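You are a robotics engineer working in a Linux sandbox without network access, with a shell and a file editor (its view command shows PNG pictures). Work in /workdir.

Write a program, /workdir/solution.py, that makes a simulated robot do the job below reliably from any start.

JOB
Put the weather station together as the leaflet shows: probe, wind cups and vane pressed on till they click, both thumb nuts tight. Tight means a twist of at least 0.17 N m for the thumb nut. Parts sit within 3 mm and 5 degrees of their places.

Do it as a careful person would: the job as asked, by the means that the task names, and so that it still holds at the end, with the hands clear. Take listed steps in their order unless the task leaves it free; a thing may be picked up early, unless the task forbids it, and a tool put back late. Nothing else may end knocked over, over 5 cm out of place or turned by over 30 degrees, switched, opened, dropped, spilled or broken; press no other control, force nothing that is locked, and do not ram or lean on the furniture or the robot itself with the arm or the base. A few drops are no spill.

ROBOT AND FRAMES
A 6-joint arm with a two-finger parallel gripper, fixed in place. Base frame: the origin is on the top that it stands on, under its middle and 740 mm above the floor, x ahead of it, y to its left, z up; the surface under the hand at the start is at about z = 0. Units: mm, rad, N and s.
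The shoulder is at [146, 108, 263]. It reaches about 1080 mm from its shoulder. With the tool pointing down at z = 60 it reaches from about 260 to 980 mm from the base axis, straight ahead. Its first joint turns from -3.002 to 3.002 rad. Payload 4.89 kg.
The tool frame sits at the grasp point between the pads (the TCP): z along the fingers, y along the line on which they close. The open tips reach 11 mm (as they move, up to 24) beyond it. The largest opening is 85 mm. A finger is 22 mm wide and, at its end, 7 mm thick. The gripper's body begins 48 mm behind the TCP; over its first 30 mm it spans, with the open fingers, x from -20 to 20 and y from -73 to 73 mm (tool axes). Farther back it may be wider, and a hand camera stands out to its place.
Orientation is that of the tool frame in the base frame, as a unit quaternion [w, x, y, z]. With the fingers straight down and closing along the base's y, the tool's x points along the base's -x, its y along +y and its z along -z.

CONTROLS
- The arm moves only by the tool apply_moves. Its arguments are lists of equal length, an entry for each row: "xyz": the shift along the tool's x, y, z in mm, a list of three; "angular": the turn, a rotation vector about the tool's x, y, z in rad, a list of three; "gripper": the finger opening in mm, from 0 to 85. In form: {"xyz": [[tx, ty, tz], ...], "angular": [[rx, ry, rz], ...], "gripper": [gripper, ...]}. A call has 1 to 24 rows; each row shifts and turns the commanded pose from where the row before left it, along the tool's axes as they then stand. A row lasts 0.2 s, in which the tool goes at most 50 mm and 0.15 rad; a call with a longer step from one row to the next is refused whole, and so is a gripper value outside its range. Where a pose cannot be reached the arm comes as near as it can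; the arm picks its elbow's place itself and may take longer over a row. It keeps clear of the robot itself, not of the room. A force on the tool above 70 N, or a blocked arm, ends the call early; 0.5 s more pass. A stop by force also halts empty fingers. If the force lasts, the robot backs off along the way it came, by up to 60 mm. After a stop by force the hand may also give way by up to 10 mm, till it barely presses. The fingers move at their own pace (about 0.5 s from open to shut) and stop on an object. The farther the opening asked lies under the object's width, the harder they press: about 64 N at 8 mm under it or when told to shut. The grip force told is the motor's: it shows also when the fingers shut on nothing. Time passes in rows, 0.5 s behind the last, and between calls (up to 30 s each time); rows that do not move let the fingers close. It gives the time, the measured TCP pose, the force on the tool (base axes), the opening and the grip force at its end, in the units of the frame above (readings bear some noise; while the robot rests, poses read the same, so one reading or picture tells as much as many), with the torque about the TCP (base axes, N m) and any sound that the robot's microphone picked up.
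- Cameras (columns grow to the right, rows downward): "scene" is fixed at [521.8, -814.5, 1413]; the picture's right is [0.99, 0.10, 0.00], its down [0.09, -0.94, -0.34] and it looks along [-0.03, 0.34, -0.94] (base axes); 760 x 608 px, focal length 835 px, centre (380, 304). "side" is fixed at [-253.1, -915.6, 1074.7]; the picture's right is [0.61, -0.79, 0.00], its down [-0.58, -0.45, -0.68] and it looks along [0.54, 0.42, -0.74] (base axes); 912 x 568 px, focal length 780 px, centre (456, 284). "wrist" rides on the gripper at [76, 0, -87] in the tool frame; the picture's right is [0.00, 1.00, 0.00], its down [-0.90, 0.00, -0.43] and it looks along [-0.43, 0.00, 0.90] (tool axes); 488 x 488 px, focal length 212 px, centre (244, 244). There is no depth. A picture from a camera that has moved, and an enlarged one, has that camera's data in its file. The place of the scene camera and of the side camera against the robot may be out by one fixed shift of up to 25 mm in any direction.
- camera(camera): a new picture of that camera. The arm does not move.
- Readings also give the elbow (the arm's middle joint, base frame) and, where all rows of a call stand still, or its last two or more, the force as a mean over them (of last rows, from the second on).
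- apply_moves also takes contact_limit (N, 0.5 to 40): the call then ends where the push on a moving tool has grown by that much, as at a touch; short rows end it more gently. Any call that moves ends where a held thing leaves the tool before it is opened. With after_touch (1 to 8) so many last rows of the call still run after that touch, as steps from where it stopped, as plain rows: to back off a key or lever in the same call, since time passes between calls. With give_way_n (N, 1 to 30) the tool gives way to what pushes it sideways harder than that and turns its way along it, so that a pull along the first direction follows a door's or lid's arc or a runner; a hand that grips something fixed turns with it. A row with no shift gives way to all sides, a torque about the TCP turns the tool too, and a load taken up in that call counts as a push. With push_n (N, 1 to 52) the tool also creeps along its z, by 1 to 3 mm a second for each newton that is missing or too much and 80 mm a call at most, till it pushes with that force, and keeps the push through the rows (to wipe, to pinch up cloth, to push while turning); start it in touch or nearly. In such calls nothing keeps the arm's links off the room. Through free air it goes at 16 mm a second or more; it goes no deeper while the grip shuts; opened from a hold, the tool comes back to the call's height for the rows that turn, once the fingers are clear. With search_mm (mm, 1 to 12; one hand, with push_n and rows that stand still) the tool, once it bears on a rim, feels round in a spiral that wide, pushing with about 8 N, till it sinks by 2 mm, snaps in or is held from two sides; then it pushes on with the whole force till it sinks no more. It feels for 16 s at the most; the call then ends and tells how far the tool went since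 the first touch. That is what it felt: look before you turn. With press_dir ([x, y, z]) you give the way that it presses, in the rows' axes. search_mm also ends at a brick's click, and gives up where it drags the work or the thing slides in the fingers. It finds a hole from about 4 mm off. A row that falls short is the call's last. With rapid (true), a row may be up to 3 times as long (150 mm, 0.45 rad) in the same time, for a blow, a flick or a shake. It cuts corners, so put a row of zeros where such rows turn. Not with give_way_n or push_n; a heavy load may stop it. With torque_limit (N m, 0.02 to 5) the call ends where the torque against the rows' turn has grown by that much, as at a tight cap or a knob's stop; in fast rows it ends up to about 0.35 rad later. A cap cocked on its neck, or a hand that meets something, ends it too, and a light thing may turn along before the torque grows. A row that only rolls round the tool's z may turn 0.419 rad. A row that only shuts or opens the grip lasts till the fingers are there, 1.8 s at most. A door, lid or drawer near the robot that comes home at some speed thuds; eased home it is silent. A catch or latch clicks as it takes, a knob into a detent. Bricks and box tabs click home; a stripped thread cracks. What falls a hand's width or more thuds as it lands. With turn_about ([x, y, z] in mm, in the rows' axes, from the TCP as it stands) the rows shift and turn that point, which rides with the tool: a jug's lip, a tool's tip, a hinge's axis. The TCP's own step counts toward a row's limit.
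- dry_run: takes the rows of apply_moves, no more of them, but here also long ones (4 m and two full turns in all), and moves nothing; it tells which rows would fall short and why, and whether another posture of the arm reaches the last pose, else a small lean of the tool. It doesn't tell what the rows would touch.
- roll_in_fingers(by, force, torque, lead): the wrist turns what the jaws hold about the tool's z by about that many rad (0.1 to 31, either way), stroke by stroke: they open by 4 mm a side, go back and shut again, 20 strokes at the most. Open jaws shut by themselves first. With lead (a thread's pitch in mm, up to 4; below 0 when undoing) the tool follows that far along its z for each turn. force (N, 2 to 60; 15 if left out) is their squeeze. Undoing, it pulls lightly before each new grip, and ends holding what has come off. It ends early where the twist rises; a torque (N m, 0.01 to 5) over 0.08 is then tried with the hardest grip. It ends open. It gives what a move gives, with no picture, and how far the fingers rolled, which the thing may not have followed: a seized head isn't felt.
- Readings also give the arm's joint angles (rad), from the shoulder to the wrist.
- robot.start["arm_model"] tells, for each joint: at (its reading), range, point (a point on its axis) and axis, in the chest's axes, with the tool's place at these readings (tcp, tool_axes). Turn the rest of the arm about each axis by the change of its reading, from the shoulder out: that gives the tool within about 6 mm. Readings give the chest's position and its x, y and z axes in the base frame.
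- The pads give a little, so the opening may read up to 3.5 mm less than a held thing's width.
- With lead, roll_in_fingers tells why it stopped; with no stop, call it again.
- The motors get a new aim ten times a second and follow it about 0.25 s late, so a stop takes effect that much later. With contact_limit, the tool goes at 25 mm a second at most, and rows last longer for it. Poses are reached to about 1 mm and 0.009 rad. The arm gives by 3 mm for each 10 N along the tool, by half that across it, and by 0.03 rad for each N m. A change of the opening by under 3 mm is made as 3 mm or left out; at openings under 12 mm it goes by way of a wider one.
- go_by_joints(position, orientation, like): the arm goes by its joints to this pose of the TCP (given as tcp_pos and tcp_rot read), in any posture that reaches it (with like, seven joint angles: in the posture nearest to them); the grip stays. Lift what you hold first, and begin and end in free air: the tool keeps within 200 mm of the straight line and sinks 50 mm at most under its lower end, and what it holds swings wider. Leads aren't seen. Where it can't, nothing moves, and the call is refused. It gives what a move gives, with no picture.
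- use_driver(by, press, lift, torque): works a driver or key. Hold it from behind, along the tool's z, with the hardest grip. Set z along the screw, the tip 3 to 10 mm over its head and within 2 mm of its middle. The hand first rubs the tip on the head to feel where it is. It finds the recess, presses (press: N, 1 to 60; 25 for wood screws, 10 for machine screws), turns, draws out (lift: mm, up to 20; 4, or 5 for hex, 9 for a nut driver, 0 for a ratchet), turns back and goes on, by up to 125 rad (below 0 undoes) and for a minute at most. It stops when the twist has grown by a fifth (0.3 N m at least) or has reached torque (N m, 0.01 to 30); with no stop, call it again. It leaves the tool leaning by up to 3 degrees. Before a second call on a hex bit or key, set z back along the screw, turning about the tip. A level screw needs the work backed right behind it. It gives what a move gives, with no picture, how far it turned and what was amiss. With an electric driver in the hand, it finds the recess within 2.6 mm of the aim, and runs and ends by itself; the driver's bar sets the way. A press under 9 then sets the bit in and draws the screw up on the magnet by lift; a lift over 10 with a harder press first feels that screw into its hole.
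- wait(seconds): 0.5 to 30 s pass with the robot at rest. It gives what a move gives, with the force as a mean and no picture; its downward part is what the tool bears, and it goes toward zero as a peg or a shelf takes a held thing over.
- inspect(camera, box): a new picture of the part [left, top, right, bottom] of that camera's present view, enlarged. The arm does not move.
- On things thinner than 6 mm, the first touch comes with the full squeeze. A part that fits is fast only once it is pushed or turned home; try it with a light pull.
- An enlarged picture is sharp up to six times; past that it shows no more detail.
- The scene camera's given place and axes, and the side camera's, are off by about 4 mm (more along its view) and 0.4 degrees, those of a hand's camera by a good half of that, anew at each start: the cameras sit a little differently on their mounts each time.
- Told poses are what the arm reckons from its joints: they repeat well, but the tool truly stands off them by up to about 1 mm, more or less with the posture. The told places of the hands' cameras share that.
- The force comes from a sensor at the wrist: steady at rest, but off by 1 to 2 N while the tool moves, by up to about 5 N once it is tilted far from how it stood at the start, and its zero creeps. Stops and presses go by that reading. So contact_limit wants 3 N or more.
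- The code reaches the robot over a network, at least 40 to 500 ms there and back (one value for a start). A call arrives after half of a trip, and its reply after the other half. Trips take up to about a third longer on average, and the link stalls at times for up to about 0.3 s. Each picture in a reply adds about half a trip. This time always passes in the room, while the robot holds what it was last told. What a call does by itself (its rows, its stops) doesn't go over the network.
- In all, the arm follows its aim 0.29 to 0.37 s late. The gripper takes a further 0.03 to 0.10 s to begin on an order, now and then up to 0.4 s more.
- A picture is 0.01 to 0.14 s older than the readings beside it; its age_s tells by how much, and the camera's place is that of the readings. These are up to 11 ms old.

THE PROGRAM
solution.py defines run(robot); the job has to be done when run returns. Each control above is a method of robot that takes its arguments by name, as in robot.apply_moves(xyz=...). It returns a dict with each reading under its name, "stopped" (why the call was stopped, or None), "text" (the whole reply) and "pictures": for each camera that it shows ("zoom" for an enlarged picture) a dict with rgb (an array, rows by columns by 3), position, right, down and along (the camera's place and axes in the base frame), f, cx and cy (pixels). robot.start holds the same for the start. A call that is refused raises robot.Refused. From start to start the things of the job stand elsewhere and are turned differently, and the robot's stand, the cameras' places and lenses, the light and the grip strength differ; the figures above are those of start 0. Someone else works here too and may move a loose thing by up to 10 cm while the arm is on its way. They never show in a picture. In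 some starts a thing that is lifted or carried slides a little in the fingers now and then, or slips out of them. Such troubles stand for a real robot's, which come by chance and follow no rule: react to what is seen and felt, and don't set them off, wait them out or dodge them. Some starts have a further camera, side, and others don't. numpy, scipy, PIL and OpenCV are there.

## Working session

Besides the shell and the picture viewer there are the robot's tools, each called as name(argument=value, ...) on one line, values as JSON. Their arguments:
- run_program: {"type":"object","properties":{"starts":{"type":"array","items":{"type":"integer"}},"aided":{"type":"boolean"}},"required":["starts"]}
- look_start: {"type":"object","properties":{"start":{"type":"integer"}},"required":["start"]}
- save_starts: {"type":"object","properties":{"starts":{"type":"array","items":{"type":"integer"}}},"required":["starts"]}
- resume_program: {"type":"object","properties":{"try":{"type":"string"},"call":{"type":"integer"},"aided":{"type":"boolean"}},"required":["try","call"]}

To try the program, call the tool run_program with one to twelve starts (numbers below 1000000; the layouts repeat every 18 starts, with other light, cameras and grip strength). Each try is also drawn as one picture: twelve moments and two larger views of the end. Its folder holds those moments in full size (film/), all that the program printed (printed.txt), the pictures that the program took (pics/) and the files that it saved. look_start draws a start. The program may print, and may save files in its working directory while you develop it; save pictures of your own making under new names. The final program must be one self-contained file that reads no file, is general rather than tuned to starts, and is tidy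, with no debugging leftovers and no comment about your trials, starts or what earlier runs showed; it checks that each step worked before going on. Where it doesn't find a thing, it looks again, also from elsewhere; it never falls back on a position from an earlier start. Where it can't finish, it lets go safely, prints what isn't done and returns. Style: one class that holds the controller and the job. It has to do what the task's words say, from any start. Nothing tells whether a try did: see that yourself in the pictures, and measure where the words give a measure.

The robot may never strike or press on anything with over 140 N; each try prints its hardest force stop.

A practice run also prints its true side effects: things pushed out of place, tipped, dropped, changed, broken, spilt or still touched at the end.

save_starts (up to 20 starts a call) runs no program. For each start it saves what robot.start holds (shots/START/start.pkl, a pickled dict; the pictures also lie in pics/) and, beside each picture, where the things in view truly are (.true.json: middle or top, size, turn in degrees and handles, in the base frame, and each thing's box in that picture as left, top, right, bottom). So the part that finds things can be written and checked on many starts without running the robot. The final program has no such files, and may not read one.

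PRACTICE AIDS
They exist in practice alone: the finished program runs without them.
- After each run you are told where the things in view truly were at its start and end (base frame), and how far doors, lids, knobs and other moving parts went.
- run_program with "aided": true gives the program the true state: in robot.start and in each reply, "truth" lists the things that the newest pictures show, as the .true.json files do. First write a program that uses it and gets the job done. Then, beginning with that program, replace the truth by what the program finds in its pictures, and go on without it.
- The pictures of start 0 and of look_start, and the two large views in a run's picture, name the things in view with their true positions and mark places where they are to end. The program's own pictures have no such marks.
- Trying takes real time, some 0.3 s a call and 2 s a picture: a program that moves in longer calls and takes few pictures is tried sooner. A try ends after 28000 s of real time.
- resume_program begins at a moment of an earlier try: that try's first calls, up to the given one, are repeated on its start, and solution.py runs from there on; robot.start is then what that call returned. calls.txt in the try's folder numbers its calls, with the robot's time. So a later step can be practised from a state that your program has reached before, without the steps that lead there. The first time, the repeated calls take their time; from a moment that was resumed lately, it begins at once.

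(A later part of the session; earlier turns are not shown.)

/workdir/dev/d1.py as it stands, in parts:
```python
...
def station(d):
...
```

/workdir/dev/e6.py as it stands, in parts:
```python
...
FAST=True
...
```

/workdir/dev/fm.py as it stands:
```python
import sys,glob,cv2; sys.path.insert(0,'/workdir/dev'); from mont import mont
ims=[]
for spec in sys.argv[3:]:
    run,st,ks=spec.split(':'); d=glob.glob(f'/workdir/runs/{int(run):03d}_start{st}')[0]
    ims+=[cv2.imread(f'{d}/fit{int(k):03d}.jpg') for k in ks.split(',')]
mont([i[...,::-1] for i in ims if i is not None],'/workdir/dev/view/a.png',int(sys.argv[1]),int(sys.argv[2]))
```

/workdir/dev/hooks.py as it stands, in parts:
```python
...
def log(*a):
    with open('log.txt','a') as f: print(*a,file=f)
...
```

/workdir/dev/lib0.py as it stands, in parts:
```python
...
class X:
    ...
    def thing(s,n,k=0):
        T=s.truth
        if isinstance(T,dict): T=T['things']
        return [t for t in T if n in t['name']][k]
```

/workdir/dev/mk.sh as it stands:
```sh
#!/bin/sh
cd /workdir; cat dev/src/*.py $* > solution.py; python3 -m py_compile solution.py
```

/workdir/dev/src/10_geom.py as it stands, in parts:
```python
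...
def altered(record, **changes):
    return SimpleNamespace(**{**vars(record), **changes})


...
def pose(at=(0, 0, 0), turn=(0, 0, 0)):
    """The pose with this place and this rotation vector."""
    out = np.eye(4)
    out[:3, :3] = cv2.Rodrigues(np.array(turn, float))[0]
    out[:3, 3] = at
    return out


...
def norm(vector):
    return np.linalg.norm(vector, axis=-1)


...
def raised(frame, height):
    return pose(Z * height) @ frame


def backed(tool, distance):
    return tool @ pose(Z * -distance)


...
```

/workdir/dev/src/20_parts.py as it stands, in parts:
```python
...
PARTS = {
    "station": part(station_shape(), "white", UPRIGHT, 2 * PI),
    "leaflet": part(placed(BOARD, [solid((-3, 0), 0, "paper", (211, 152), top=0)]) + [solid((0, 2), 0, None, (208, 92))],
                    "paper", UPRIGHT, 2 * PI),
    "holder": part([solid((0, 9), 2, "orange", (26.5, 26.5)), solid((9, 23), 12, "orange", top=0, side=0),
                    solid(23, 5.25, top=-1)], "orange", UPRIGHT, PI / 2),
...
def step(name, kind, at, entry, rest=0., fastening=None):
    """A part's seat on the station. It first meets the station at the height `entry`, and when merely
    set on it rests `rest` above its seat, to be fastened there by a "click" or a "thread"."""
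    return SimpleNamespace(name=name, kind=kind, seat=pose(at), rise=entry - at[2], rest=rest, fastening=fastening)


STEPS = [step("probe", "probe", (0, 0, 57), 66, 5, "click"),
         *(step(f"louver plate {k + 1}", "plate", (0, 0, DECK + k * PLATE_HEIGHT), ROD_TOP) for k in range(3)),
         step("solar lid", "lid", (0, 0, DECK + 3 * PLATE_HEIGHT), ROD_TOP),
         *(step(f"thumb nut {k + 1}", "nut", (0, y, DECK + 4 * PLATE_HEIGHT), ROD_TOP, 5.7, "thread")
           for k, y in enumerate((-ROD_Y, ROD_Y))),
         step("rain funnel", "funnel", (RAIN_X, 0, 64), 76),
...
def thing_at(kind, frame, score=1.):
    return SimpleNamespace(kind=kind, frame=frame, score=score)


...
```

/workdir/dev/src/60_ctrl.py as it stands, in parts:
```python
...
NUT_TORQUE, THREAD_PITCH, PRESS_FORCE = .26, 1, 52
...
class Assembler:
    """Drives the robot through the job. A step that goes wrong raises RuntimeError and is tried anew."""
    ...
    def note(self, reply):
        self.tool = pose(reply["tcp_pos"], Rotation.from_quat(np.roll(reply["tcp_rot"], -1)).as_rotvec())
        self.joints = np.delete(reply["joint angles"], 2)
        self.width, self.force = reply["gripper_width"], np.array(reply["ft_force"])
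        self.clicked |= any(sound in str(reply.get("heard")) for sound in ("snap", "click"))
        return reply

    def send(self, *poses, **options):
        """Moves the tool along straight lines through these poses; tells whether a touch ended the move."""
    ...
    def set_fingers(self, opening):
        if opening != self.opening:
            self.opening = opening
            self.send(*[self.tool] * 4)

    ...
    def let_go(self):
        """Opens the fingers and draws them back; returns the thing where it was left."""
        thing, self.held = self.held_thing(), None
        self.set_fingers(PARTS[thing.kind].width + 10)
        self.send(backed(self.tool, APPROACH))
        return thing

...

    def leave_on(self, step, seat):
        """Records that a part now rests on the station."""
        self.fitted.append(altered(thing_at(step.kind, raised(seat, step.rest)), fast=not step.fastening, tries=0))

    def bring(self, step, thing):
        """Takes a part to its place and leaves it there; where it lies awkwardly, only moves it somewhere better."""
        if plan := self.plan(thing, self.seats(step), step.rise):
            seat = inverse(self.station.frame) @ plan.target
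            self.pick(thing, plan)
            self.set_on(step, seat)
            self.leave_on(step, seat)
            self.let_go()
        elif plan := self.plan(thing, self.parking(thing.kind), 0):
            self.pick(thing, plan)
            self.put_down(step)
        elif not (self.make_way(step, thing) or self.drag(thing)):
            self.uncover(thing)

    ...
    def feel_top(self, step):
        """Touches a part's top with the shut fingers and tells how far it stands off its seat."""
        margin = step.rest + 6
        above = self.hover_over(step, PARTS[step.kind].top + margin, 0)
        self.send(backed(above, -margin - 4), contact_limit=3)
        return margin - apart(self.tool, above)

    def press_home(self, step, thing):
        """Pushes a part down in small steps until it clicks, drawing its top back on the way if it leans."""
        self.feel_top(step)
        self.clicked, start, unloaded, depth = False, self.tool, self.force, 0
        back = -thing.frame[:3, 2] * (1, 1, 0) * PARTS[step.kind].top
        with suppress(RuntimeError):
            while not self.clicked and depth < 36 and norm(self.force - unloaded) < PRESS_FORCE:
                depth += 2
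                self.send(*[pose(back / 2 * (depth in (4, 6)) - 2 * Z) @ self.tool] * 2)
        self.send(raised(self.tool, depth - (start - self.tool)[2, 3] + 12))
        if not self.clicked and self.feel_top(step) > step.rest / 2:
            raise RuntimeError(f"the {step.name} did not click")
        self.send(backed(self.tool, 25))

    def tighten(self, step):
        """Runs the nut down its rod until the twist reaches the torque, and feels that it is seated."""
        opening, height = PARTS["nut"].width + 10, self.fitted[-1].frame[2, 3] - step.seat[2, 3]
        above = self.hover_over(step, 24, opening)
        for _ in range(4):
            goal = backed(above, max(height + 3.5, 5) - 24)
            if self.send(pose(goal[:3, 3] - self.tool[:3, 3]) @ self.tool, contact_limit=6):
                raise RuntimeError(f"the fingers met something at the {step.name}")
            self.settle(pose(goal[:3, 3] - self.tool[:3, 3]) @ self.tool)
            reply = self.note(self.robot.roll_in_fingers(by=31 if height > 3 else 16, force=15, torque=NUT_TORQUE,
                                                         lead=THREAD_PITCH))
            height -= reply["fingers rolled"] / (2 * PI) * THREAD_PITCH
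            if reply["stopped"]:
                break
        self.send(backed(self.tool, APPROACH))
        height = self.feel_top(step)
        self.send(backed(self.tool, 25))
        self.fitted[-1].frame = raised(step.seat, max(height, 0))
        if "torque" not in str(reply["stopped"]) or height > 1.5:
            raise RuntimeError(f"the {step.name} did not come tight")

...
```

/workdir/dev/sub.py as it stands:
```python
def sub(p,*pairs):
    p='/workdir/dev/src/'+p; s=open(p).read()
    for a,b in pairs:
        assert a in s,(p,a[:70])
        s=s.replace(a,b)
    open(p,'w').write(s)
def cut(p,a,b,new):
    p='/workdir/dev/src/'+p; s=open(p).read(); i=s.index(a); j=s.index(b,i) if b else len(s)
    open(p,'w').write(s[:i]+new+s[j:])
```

```bash
cd /workdir; python3 dev/sm.py 38 | sed -E 's/( h\.[0-9]+){18}/ MULTI/g' | cut -c1-900
```

```text
== 038_start144
 SURVEY fin.91 .69 CALIBRATE cal.73 reg.73 fin.93 station [459.5 -248.7 0.4] 0.13  t59
probe#25: .96 leaflet [551.6 36.2] -6.9 .92 .97 h.98 L53 | .88 h.97 h.20 H [0.1 -0.1 6.6] f15 among 0.53 lean 5.5 seen [-0.7 -0.3 61.9] 90.3 lean 5.5 [95] fast False PRESS_HOME top -3.8 top -4.48 f16 among 0.52 lean 6.1 seen [-0.1 -0. 56.9] 90.6 lean 6.1 [95] PRESS_HOME top -4.37 top -3.79 f17 among 0.56 lean 6.5 seen [-0.2 0.4 56.9] 90.8 lean 6.5 [95] PRESS_HOME top -4.47 top -3.98 f18 among 0.69 lean 5.9 seen [0.1 -0.5 57. ] 93.0 lean 5.9 [95] PRESS_HOME top -3.87 top -4.27 f19 among 0.55 lean 6.3 seen [0. 0.3 57. ] 93.1 lean 6.3 [95] PRESS_HOME top -4.38 top -3.58 f20 among 0.55 lean 6.7 seen [-0.2 0.7 57. ] 93.2 lean 6.7 [95] PRESS_HOME top -3.97 top -4.28 f21 among 0.46 lean 7.5 seen [0.5 -0.1 57. ] 94.0 lean 7.5 [95] PRESS_HOME top -4.19 top -4.17 f22 among 0.51 lean 6.3 seen [-0. 0.4 57. ] 94.1 lean 6.3 [95]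 PRESS_HOME top -4.17 top -3.77 f23 among 0.57 lean 6.2 seen [0.3 -0.5 57.
== 038_start145
 fin.82 SURVEY fin.82 .74 CALIBRATE cal.79 reg.67 fin.82 station [519.4 -232.3 0.2] 174.82  t61
probe#25: .76 leaflet [516.9 -419.3] -176.9 .98 .84 h.61 L39 | .77 h.59 h.42 H [-0.1 0.2 6.1] f16 among 0.8 lean 2.8 seen [0.2 -0.3 62.3] -89.8 lean 2.8 [2] fast False PRESS_HOME top 6.65 SNAP f17 among 0.77 lean 0.9 seen [0. -0.3 57.2] -89.8 lean 0.9 [1] t72
1#70: .98 .98 h.96 L0 | .83 MULTI h.88 h.88 H [0.6 -0.1 0. ] 1 seen [-0.1 0.4 56. ] 179.8 t43
2#96: 1 .99 h.97 L0 | .73 h.80 h.23 H [0.1 -0.7 -0.6] .97 seen [-0.1 0.7 72. ] 179.8 t41
3#125: 1 .99 [stopped in row 1: the held thing left the tool; the commanded pose is ] RECOVER .67 f54 among 0.98 lean 0.0 1 h.95 L0 | .72 h.80 h.13 H [0.1 0.1 -0.1] .99 seen [0.1 -0.1 88. ] -179.9 t73
lid#177: .99 .94 h.90 L0 | .70 h.83 h.20 H [-0.3 -0.7 -0.4] 1 seen [0.2 0.7 104. ] 179.7 t42
1#206: .77 .94 h.93 L0 | .77 h.90 h.28 H [0. 0.1 -0.1] .72 seen [0.3 -32.2 125.7] 120.0 t35
2#239: .88 .92 h1 L0 | .92 h1 h.25 H [0.5 -0.2 -0.4] .69 seen [0. 32.1 125.7] 120.0 t36
funnel#273: .97 .98 h.97 L0 | .85 h.95 h.63 H [-0.2 -0.7 -0.4] .96 seen [84.9 0.4 64. ] -150.0 t34
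cups#305: .85 .87 h.82 L0 | .76 h.74 h.60 H [-0.3 -0. 1.5] .85 seen [-109.8 -0.1 96.6] -119.7 fast False PRESS_HOME top 0.72 SNAP .84 seen [-110.3 -0.1 95. ] -119.7 t67
vane#354: .78 .89 h.82 L55 | .67 h.77 h.67 H [-0.2 0.1 2.4] .82 seen [194.8 0.5 96.6] 0.9 fast False PRESS_HOME top 1.2 SNAP .81 seen [195. 0.1 95. ] 0.9 t71 TRUTH 
== 038_start149
 fin.81 SURVEY fin.81 .50 CALIBRATE cal.77 reg.75 fin.95 station [300.1 -441. 0.2] 90.0  t62
probe#25: .80 leaflet [-40.8 -435.2] 78.7 .84 .95 h.85 L15 PUT_DOWN .94 .00 [the probe is no longer where it was') tcp [ 126. -556. 64.] F [ 2.2 -0] RECOVER .67 .87 .94 h.94 L53 | .81 h.92 h.44 .77 h.95 h.57 H [0.1 0.7 6.5] f25 among 0.81 lean 1.9 seen [-0.4 -0.3 62.2] -90.1 lean 1.9 [2] fast False PRESS_HOME top 7.46 SNAP f26 among 0.77 lean 0.8 seen [0. 0. 57.2] -90.1 lean 0.8 [1] t142
1#120: .98 .98 h.95 L0 | .86 h.82 h.12 H [-0.3 0.1 0.9] 1 seen [0.4 -0.4 56. ] -179.9 t39
2#149: .97 .99 h.99 L0 | THUD [stopped in row 8: the held thing left the tool; the commanded pose is ] RECOVER .68 f39 among 0.83 lean 13.3 .98 h.99 L14 | .79 h.81 h.25 [stopped in row 1: the held thing left the tool; the commanded pose is ] RECOVER .72 1 seen [0.1 0.6 72. ] -179.6 t75
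3#206: f48 among 0.96 lean 0.0 .93 h.92 L0 | .79 h.72 h.19 H [-0.6 -0.4 -0.1] .97 seen [-0.6 -0.6 88. ] -0.3 t47
lid#239: .95 .93 h.85 L0 | .84 h.85 h.83 H [-0.6 -0.3 -0.6] .96 seen [-0.6 -0.5 104. ] 0.3 t37
1#270: .67 .91 h.98 L0 | .63 h.96 h.73 H [-0.2 -0.1 0.1] .61 seen [-0. -31.9 125.7] -120.0 t27
2#294: .66 .91 h.98 L0 | .73 h.94 h.67 H [-0.5 -0. 0.7] .73 seen [0.1 32. 125.7] -120.0 t32
funnel#323: 1 .96 h.99 L0 | .80 h.98 h.55 H [0.2 -0.5 -0. ] .99 seen [84.7 -0. 64. ] -120.0 t29
cups#352: .83 .87 h.87 L0 | .79 h.85 h.13 H [0.1 0.1 1.7] .81 seen [-110.1 0.2 96.6] -120.1 fast False PRESS_HOME top 1.25 SNAP .82 seen [-110. 0.1 95. ] -120.1 t69
vane#401: .81 .83 h.89 L7 PUT_DOWN [stopped in row 5: the held thing left the tool; the commanded pose is ] RECOVER .59 .70 .73 h.90 L28 PUT_DOWN .73 .65 [stopped in row 1: the held thing left the tool; the commanded pose is ] RECOVER .74 .71 .72 h.68 L23 | .29 .63 h.76 h.27 H [0.1 -0.5 2.3] .80 seen [195.4 0. 96.6] 119.9 fast False .70 h.68 L12 | .71 h.81 h.13 H [-0.7 0.4 0.7] .84 seen [195.1 0.2 96.6] 0.4 fast False PRESS_HOME top 1.16 SNAP .84 seen [194.8 -0.1 95. ] 0.4 t177 TRUTH []
== 038_start172
 SURVEY fin.84 .56 CALIBRATE cal.67 reg.66 fin.83 station [566.2 129.3 0.6] 45.09  t66
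probe#25: .88 leaflet [282.1 355.1] 55.5 .81 .88 h.99 L21 PUT_DOWN .78 .80 h.61 L39 | .75 h.75 h.35 H [-0.2 -0.4 6.8] f18 among 0.73 lean 2.4 seen [-0.2 -0. 62.2] -90.0 lean 2.4 [3] fast False PRESS_HOME top 7.53 SNAP f19 among 0.82 lean 0.8 seen [-0.3 0. 57.2] -90.1 lean 0.8 [1] t116
1#98: .99 .99 h.96 L0 | .80 h.79 h.43 H [0.4 0.5 0.1] .98 seen [0.5 0.2 56. ] 0.1 t37
2#122: .94 .99 h.99 L0 | .68 h.78 h.10 H [-0.3 0.1 -0.3] .98 seen [0.2 -0.5 72. ] -179.6 t45
3#150: .96 .98 h.90 L0 | .75 h.75 h.71 H [0.2 -0. -0.1] .86 seen [0.3 -0. 88. ] 0.2 t39
lid#174: .95 .00 [the lid is no longer where it was') tcp [ 298. -206. 68.] F [ 0.5 -0.3] RECOVER .58 .95 .92 h.90 L6 | .70 h.81 h.65 H [0.4 -0.3 -0.6] .94 seen [0.2 -0.4 104. ] 0.2 t62
1#213: .71 .81 h.79 L0 | .60 h.84 h.46 H [0.4 0.2 -0.1] .72 seen [0.2 -31.9 125.7] 0.0 t43
2#245: .77 .93 [stopped in row 2: the held thing left the tool; the commanded pose is ] RECOVER .61 f62 among 0.86 lean 0.9 .91 h1 L1 | .62 h.88 h.51 H [-0.1 0.2 -0.9] .79 seen [0.4 32.1 125.7] -120.0 t68
funnel#291: .94 .93 h.94 L0 | .71 h.88 h.41 H [0.4 0.1 -0.7] .96 seen [84.8 0.1 64. ] -90.0 t40
cups#322: .83 .76 h.80 L0 | .57 h.71 h.54 H [0.6 -0.3 1.4] .71 seen [-109.6 -0.2 96.6] -0.2 fast False PRESS_HOME top 0.75 SNAP .75 seen [-110.2 -0.2 95. ] -0.2 t95
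vane#375: .62 MAKE_WAY .93 leaflet [310.2 397.5] 55.0 .68 .71 MULTI h.31 L41 | .48 h.62 h.44 H [0.9 0.1 1.9] .78 seen [194.7 0.3 96.6] 0.6 fast False PRESS_HOME top 0.56 SNAP .74 seen [195.3 0.2 95. ] 0.7 t118 .69 leaflet [309.2 398.1] 55.1 .93 leaflet [282.8 355.5] 55.1 TRUTH 
```

```bash
cd /workdir; sed -n '/>fit probe/,/>press_home/p' runs/038_start144/log.txt | cut -c1-260 | head -40; python3 dev/fm.py 3 420 38:144:12,13,14,15,16,18
```

```text
>fit probe #25
>check_leaflet #25
  fit8 measure 0.96 [-0.71  2.04  0.  ] [ 0.  0. -0.] 
  leaflet [551.6  36.2] -6.9
>find probe #27
  fit9 measure 0.92 [ 0.71 -0.7   0.  ] [-0.    -0.     0.015] 
  at [  95. -291.    8.] r 293.0
>pick probe  #30
  fit10 measure 0.97 [0.1 0.1 0. ] [0.    0.    0.001] 
  fit11 refit 0.98 [ 0.15  0.21 -0.35] [ 0.001  0.007 -0.001] 
  width 14.8 lean 53.0
>set_on probe  #45
>check_station probe  #45
  fit12 measure 0.88 [-0.57 -0.38 -0.  ] [-0.  0. -0.] 
  fit13 refit 0.97 [-1.02  0.37 -1.4 ] [-0.     0.041  0.   ] 
  fit14 refit 0.20 [-0.  0. -0.] [-0.  0.  0.] 
  #52 t104.7 apply_moves {'contact_limit': 7} z[441.7, -249.5, 95.2] F[1.5, -0.4, 2.7] T[0.04, 0.2, 0.02] w14.5 stop=stopped in row 1: TOUCH {}
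  height [ 0.1 -0.1  6.6]
>check_part probe #54
  fit15 among 0.50 [0. 0. 0.] [] 
  among 0.53 lean 5.5
  seen [-0.7 -0.3 61.9] 90.3 lean 5.5 [95] fast False
>press_home probe probe #56
```

View /workdir/dev/view/a.png

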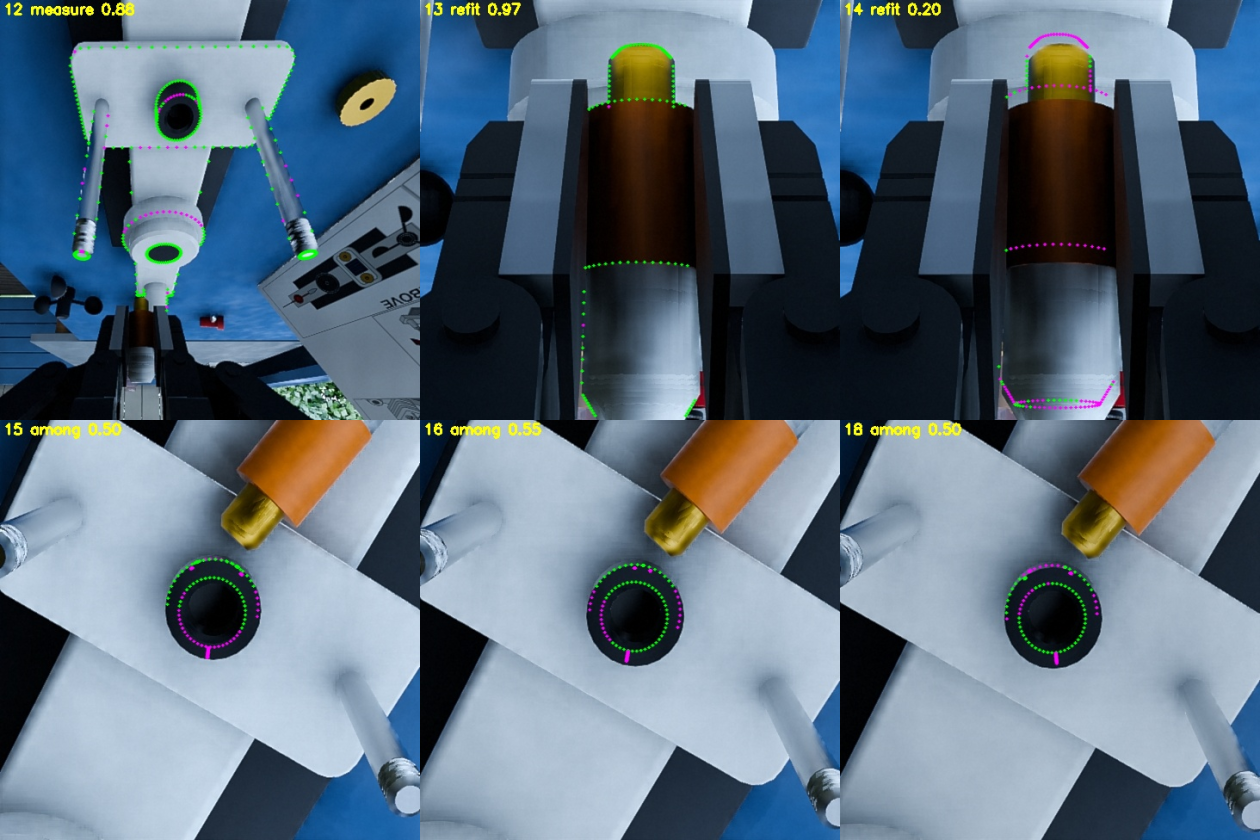

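```bash
cd /workdir; sed -n 48,58p runs/038_start144/calls.txt | cut -c1-200; cat dev/e9.py | head -60
```

```text
48 98.1 s inspect
49 101.7 s apply_moves
50 101.8 s inspect
51 103.4 s apply_moves
52 104.7 s apply_moves
53 106.4 s apply_moves
54 107.4 s apply_moves
55 111.0 s apply_moves
56 111.1 s inspect
57 115.8 s apply_moves
58 117.5 s apply_moves

def tilt(robot):
    r=robot.inspect(camera='wrist',box=[100,100,380,380]); T=r.get('truth')
    if isinstance(T,dict): T=T['things']
    return [(t['centre'],t['tilt']) for t in T if 'temperature' in t['name'] or 'base' in t['name']]
def run(robot):
    import pickle
    A=Assembler.__new__(Assembler); vars(A).update(pickle.load(open('/workdir/runs/034_start131/state_s1.pkl','rb'))); A.robot=robot
    A.set_fingers(33)
    goal=A.station.frame@pose(Z*(57+23+tip_reach(15)-8))
    print(A.travel_to_any((goal@spin(Z,t)@pose(Z*45)@DOWN,0) for t in (PI/2,-PI/2)))
    g=backed(A.tool,-45); A.send(g,contact_limit=6); A.settle(g)
    A.set_fingers(0); print('grip',A.tool[:3,3],A.width,A.force,tilt(robot))
    A.set_fingers(30); print('open',A.force,tilt(robot))
    A.set_fingers(0)
    for k in range(7):
        A.send(*[raised(A.tool,2)]*2); print(k,A.tool[:3,3],A.force,tilt(robot) if k%3==0 else '')
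```

```bash
cd /workdir
cat > dev/e9.py <<'E'

def tilt(robot):
    r=robot.inspect(camera='wrist',box=[100,100,380,380]); T=r.get('truth')
    if isinstance(T,dict): T=T['things']
    return [(t['centre'],t['tilt']) for t in T if 'temperature' in t['name']]
def run(robot):
    import pickle
    A=Assembler.__new__(Assembler); vars(A).update(pickle.load(open('/workdir/runs/038_start144/state_s0.pkl','rb'))); A.robot=robot
    A.note(robot.start); A.opening=8
    print('touch',A.tool[:3,3],A.force,tilt(robot))
    A.set_fingers(25); print('open',A.tool[:3,3],A.force,A.width,tilt(robot))
    for k in range(4):
        A.send(backed(A.tool,5)); print(k,A.tool[:3,3],A.force,tilt(robot))
E
dev/mk.sh dev/e9.py
```

```text
(no output)
```

resume_program(try="038_start144", call=52, aided=true)

```text
start 144: the program ran to its end; ended at 111 s after 11 calls; force stops 0; side effects: none; picture: runs/039_start144/film.png
truly, at the start (base frame, mm): weather station base middle [503.0, -250.0, 66.0], turned 0.0 degrees; louver plate middle [368.0, -141.0, 8.0], turned 107.0 degrees; louver plate middle [238.0, -333.0, 8.0], turned 13.0 degrees; louver plate middle [126.0, -351.0, 8.0], turned 126.0 degrees; solar lid middle [338.0, -370.0, 9.0], turned 165.0 degrees; rain funnel middle [812.0, -251.0, 30.0], turned 124.0 degrees; temperature probe middle [96.0, -292.0, 8.0], turned -34.0 degrees; thumb nut middle [481.0, -134.0, 7.0], turned -12.0 degrees; thumb nut middle [575.0, -434.0, 7.0], turned -162.0 degrees; wind cup wheel middle [756.0, -392.0, 25.0], turned 178.0 degrees; wind vane middle [908.0, -117.0, 14.0], turned 15.0 degrees; weather station leaflet middle [553.0, 37.0, 133.0], turned -7.0 degrees
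truly, at the end (base frame, mm): weather station base middle [503.0, -250.0, 66.0], turned 0.0 degrees; louver plate middle [368.0, -141.0, 8.0], turned 107.0 degrees; louver plate middle [238.0, -333.0, 8.0], turned 13.0 degrees; louver plate middle [126.0, -351.0, 8.0], turned 126.0 degrees; solar lid middle [338.0, -370.0, 9.0], turned 165.0 degrees; rain funnel middle [812.0, -251.0, 30.0], turned 124.0 degrees; temperature probe middle [426.0, -246.0, 59.0], turned 64.0 degrees; thumb nut middle [481.0, -134.0, 7.0], turned -12.0 degrees; thumb nut middle [575.0, -434.0, 7.0], turned -162.0 degrees; wind cup wheel middle [756.0, -392.0, 25.0], turned 178.0 degrees; wind vane middle [908.0, -117.0, 14.0], turned 15.0 degrees; probe holder middle [250.0, -210.0, 12.0], turned 0.0 degrees; weather station leaflet middle [553.0, 37.0, 133.0], turned -7.0 degrees
touch [ 441.8 -249.6   95.2] [ 1.5 -0.4  2.7] [([460.0, -250.0, 87.0], 1)]
open [ 441.8 -249.6   95.2] [ 1.1 -0.5  1.5] 25.2 [([426.0, -246.0, 59.0], 95)]
0 [ 438.3 -249.    99.4] [ 2.1 -0.9  0.5] [([426.0, -246.0, 59.0], 95)]
1 [ 435.4 -249.8  102.3] [ 1.5 -1.4  1.3] [([426.0, -246.0, 59.0], 95)]
2 [ 432.1 -249.1  106.3] [ 1.6 -1.3 -0.4] [([426.0, -246.0, 59.0], 95)]
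3 [ 429.2 -249.6  110.3] [ 1.9 -0.9  0.8] [([426.0, -246.0, 59.0], 95)]
```

```bash
cd /workdir; cat > /tmp/e.py <<'E'
exec(open('/workdir/dev/sub.py').read())
sub('20_parts.py',('66, 5, "click")','66, 6, "click")'))
sub('60_ctrl.py',
('''    def leave_on(self, step, seat):
        """Records that a part now rests on the station."""
        self.fitted.append(altered(thing_at(step.kind, raised(seat, step.rest)), fast=not step.fastening, tries=0))
''','''    def push_down(self, sideways=0 * X):
        """Pushes down in small steps, along a line that lies `sideways` off the tool; tells whether something clicked."""
        self.clicked, start, unloaded, ordered = False, self.tool, self.force, 0 * X
        with suppress(RuntimeError):
            while not self.clicked and ordered[2] > -36 and norm(self.force - unloaded) < PRESS_FORCE:
                shift = (sideways * (ordered[2] < -3) + (start - self.tool)[:3, 3]) * (1, 1, 0) - 2 * Z
                ordered = ordered + shift
                self.send(*[pose(shift) @ self.tool] * 2)
            self.send(*[pose(sideways + (self.tool - start)[2, 3] * Z - ordered) @ self.tool] * 2)
        return self.clicked

    def leave_on(self, step, seat, home=False):
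        """Records that a part now rests on the station, or has been pressed home there."""
        part = thing_at(step.kind, raised(seat, 0 if home else step.rest))
        self.fitted.append(altered(part, fast=home or not step.fastening, tries=0))
'''),
('''            self.leave_on(step, seat)
            self.let_go()''','''            self.leave_on(step, seat, home=step.kind == "probe" and self.push_down())
            self.let_go()'''))
cut('60_ctrl.py','    def press_home(self','    def tighten(self','''    def press_home(self, step, thing):
        """Presses on a part with the shut fingers until it clicks, drawing its top back on the way if it leans."""
        if self.feel_top(step) < -3:
            self.fitted.pop()
            self.fallen = step.kind
            raise RuntimeError(f"the {step.name} is not on the station")
        clicked = self.push_down(-thing.frame[:3, 2] * (1, 1, 0) * PARTS[step.kind].top)
        self.send(raised(self.tool, 12))
        if not clicked and self.feel_top(step) > step.rest / 2:
            raise RuntimeError(f"the {step.name} did not click")
        self.send(backed(self.tool, 25))

''')
E
python3 /tmp/e.py; cat dev/sub.py; sed -n '/def press_home/,/def tighten/p' dev/src/60_ctrl.py; grep -h "top " runs/03[348]*/log.txt | sort | uniq | tr '\n' ' '
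cat > dev/e10.py <<'E'

_run=run
def run(robot):
    del STEPS[1:]
    _run(robot)
_pd=Assembler.push_down
def push_down(self,*a):
    s=self.send
    def spy(*p,**k):
        r=s(*p,**k); log('   push',(self.tool[:3,3]-t0).round(1),self.force); return r
    t0=self.tool[:3,3]; self.send=spy
    try: return _pd(self,*a)
    finally: del self.send
Assembler.push_down=push_down
E
dev/mk.sh dev/hooks.py dev/e6.py dev/e10.py; echo "038_start144 s0" > dev/resume.txt
```

```text
def sub(p,*pairs):
    p='/workdir/dev/src/'+p; s=open(p).read()
    for a,b in pairs:
        assert a in s,(p,a[:70])
        s=s.replace(a,b)
    open(p,'w').write(s)
def cut(p,a,b,new):
    p='/workdir/dev/src/'+p; s=open(p).read(); i=s.index(a); j=s.index(b,i) if b else len(s)
    open(p,'w').write(s[:i]+new+s[j:])
    def press_home(self, step, thing):
        """Presses on a part with the shut fingers until it clicks, drawing its top back on the way if it leans."""
        if self.feel_top(step) < -3:
            self.fitted.pop()
            self.fallen = step.kind
            raise RuntimeError(f"the {step.name} is not on the station")
        clicked = self.push_down(-thing.frame[:3, 2] * (1, 1, 0) * PARTS[step.kind].top)
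        self.send(raised(self.tool, 12))
        if not clicked and self.feel_top(step) > step.rest / 2:
            raise RuntimeError(f"the {step.name} did not click")
        self.send(backed(self.tool, 25))

    def tighten(self, step):
  top -0.04   top -0.17   top -0.32   top -0.35   top -3.18   top -3.38   top -3.48   top -3.58   top -3.6   top -3.68   top -3.7   top -3.77   top -3.78   top -3.79   top -3.8   top -3.87   top -3.97   top -3.98   top -4.07   top -4.08   top -4.17   top -4.19   top -4.27   top -4.28   top -4.29   top -4.31   top -4.37   top -4.38   top -4.47   top -4.48   top 0.02   top 0.39   top 0.56   top 0.72   top 0.75   top 1.16   top 1.2   top 1.25   top 1.35   top 3.24   top 3.46   top 3.99   top 4.16   top 4.42   top 4.46   top 6.65   top 7.46   top 7.53 >feel_top probe  #125 >feel_top probe  #162 >feel_top probe  #195 >feel_top probe  #69 >feel_top probe  #84 >feel_top probe #100 >feel_top probe #107 >feel_top probe #109 >feel_top probe #117 >feel_top probe #137 >feel_top probe #144 >feel_top probe #166 >feel_top probe #172 >feel_top probe #181 >feel_top probe #197 >feel_top probe #203 >feel_top probe #227 >feel_top probe #238 >feel_top probe #261 >feel_top probe #267 >feel_top probe #287 >feel_top probe #293 >feel_top probe #318 >feel_top probe #329 >feel_top probe #354 >feel_top probe #365 >feel_top probe #390 >feel_top probe #400 >feel_top probe #421 >feel_top probe #432 >feel_top probe #456 >feel_top probe #462 >feel_top probe #488 >feel_top probe #499 >feel_top probe #519 >feel_top probe #530 >feel_top probe #552 >feel_top probe #56 >feel_top probe #563 >feel_top probe #57 >feel_top probe #584 >feel_top probe #595 >feel_top probe #620 >feel_top probe #629 >feel_top probe #654 >feel_top probe #79 >feel_top probe #84 >feel_top probe #86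 >feel_top probe #89 >feel_top wind cups  #356 >feel_top wind cups  #359 >feel_top wind cups  #414 >feel_top wind cups  #677 >feel_top wind cups #335 >feel_top wind cups #356 >feel_top wind cups #383 >feel_top wind vane  #442 >feel_top wind vane  #475 >feel_top wind vane #386 >feel_top wind vane #418 >feel_top wind vane #528 
```

resume_program(try="038_start144", call=25, aided=true)

```text
start 144: the program ran to its end; ended at 115 s after 39 calls; force stops 0; side effects: none; picture: runs/040_start144/film.png
truly, at the start (base frame, mm): weather station base middle [503.0, -250.0, 66.0], turned 0.0 degrees; louver plate middle [368.0, -141.0, 8.0], turned 107.0 degrees; louver plate middle [238.0, -333.0, 8.0], turned 13.0 degrees; louver plate middle [126.0, -351.0, 8.0], turned 126.0 degrees; solar lid middle [338.0, -370.0, 9.0], turned 165.0 degrees; rain funnel middle [812.0, -251.0, 30.0], turned 124.0 degrees; temperature probe middle [96.0, -292.0, 8.0], turned -34.0 degrees; thumb nut middle [481.0, -134.0, 7.0], turned -12.0 degrees; thumb nut middle [575.0, -434.0, 7.0], turned -162.0 degrees; wind cup wheel middle [756.0, -392.0, 25.0], turned 178.0 degrees; wind vane middle [908.0, -117.0, 14.0], turned 15.0 degrees; weather station leaflet middle [553.0, 37.0, 133.0], turned -7.0 degrees
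truly, at the end (base frame, mm): weather station base middle [503.0, -250.0, 66.0], turned 0.0 degrees; louver plate middle [368.0, -141.0, 8.0], turned 107.0 degrees; louver plate middle [238.0, -333.0, 8.0], turned 13.0 degrees; louver plate middle [126.0, -351.0, 8.0], turned 126.0 degrees; solar lid middle [338.0, -370.0, 9.0], turned 165.0 degrees; rain funnel middle [812.0, -251.0, 30.0], turned 124.0 degrees; temperature probe middle [460.0, -250.0, 80.0], turned 168.0 degrees; thumb nut middle [481.0, -134.0, 7.0], turned -12.0 degrees; thumb nut middle [575.0, -434.0, 7.0], turned -162.0 degrees; wind cup wheel middle [756.0, -392.0, 25.0], turned 178.0 degrees; wind vane middle [908.0, -117.0, 14.0], turned 15.0 degrees; weather station leaflet middle [553.0, 37.0, 133.0], turned -7.0 degrees; probe holder middle [250.0, -210.0, 12.0], turned 0.0 degrees
The weather station is assembled.
```

```bash
cd /workdir; sed -n '/height/,$p' runs/040_start144/log.txt | cut -c1-200
```

```text
  height [-0.1 -0.7  6.6]
   push [ 0.  -0.2 -0.3] [5.3 0.2 7.9]
   push [-0.2 -0.2 -0.6] [ 5.1  0.2 12. ]
   push [-0.3 -0.1 -1.9] [ 5.2 -1.6 11.9]
   push [-0.1  0.1 -2.3] [ 1.6  1.4 16.6]
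   push [-0.2 -0.1 -3.1] [ 1.2  2.  20.3]
  #57 t100.1 apply_moves {} z[441.8, -249.4, 88.0] F[3.1, -1.4, 16.4] T[0.07, -0.06, 0.01] w14.5 stop=None {'heard': 'snap'}
   push [ 0.   0.1 -6.9] [ 3.1 -1.4 16.4]
   push [ 0.2  0.  -6.8] [4.9 0.  1.5]
>check_part probe #60
  fit7 among 0.79 [0. 0. 0.] [] 
  among 0.79 lean 0.6
  seen [-0.1 -0.  57.2] 90.0 lean 0.6 [1] fast True
  real 49
TRUTH [('probe', 1), ('vane', 97)]
```

```bash
cd /workdir; sed -i 's/if self.feel_top(step) < -3:/if self.feel_top(step) < -2.5:/' dev/src/60_ctrl.py; dev/mk.sh dev/hooks.py dev/e6.py
```

```text
(no output)
```

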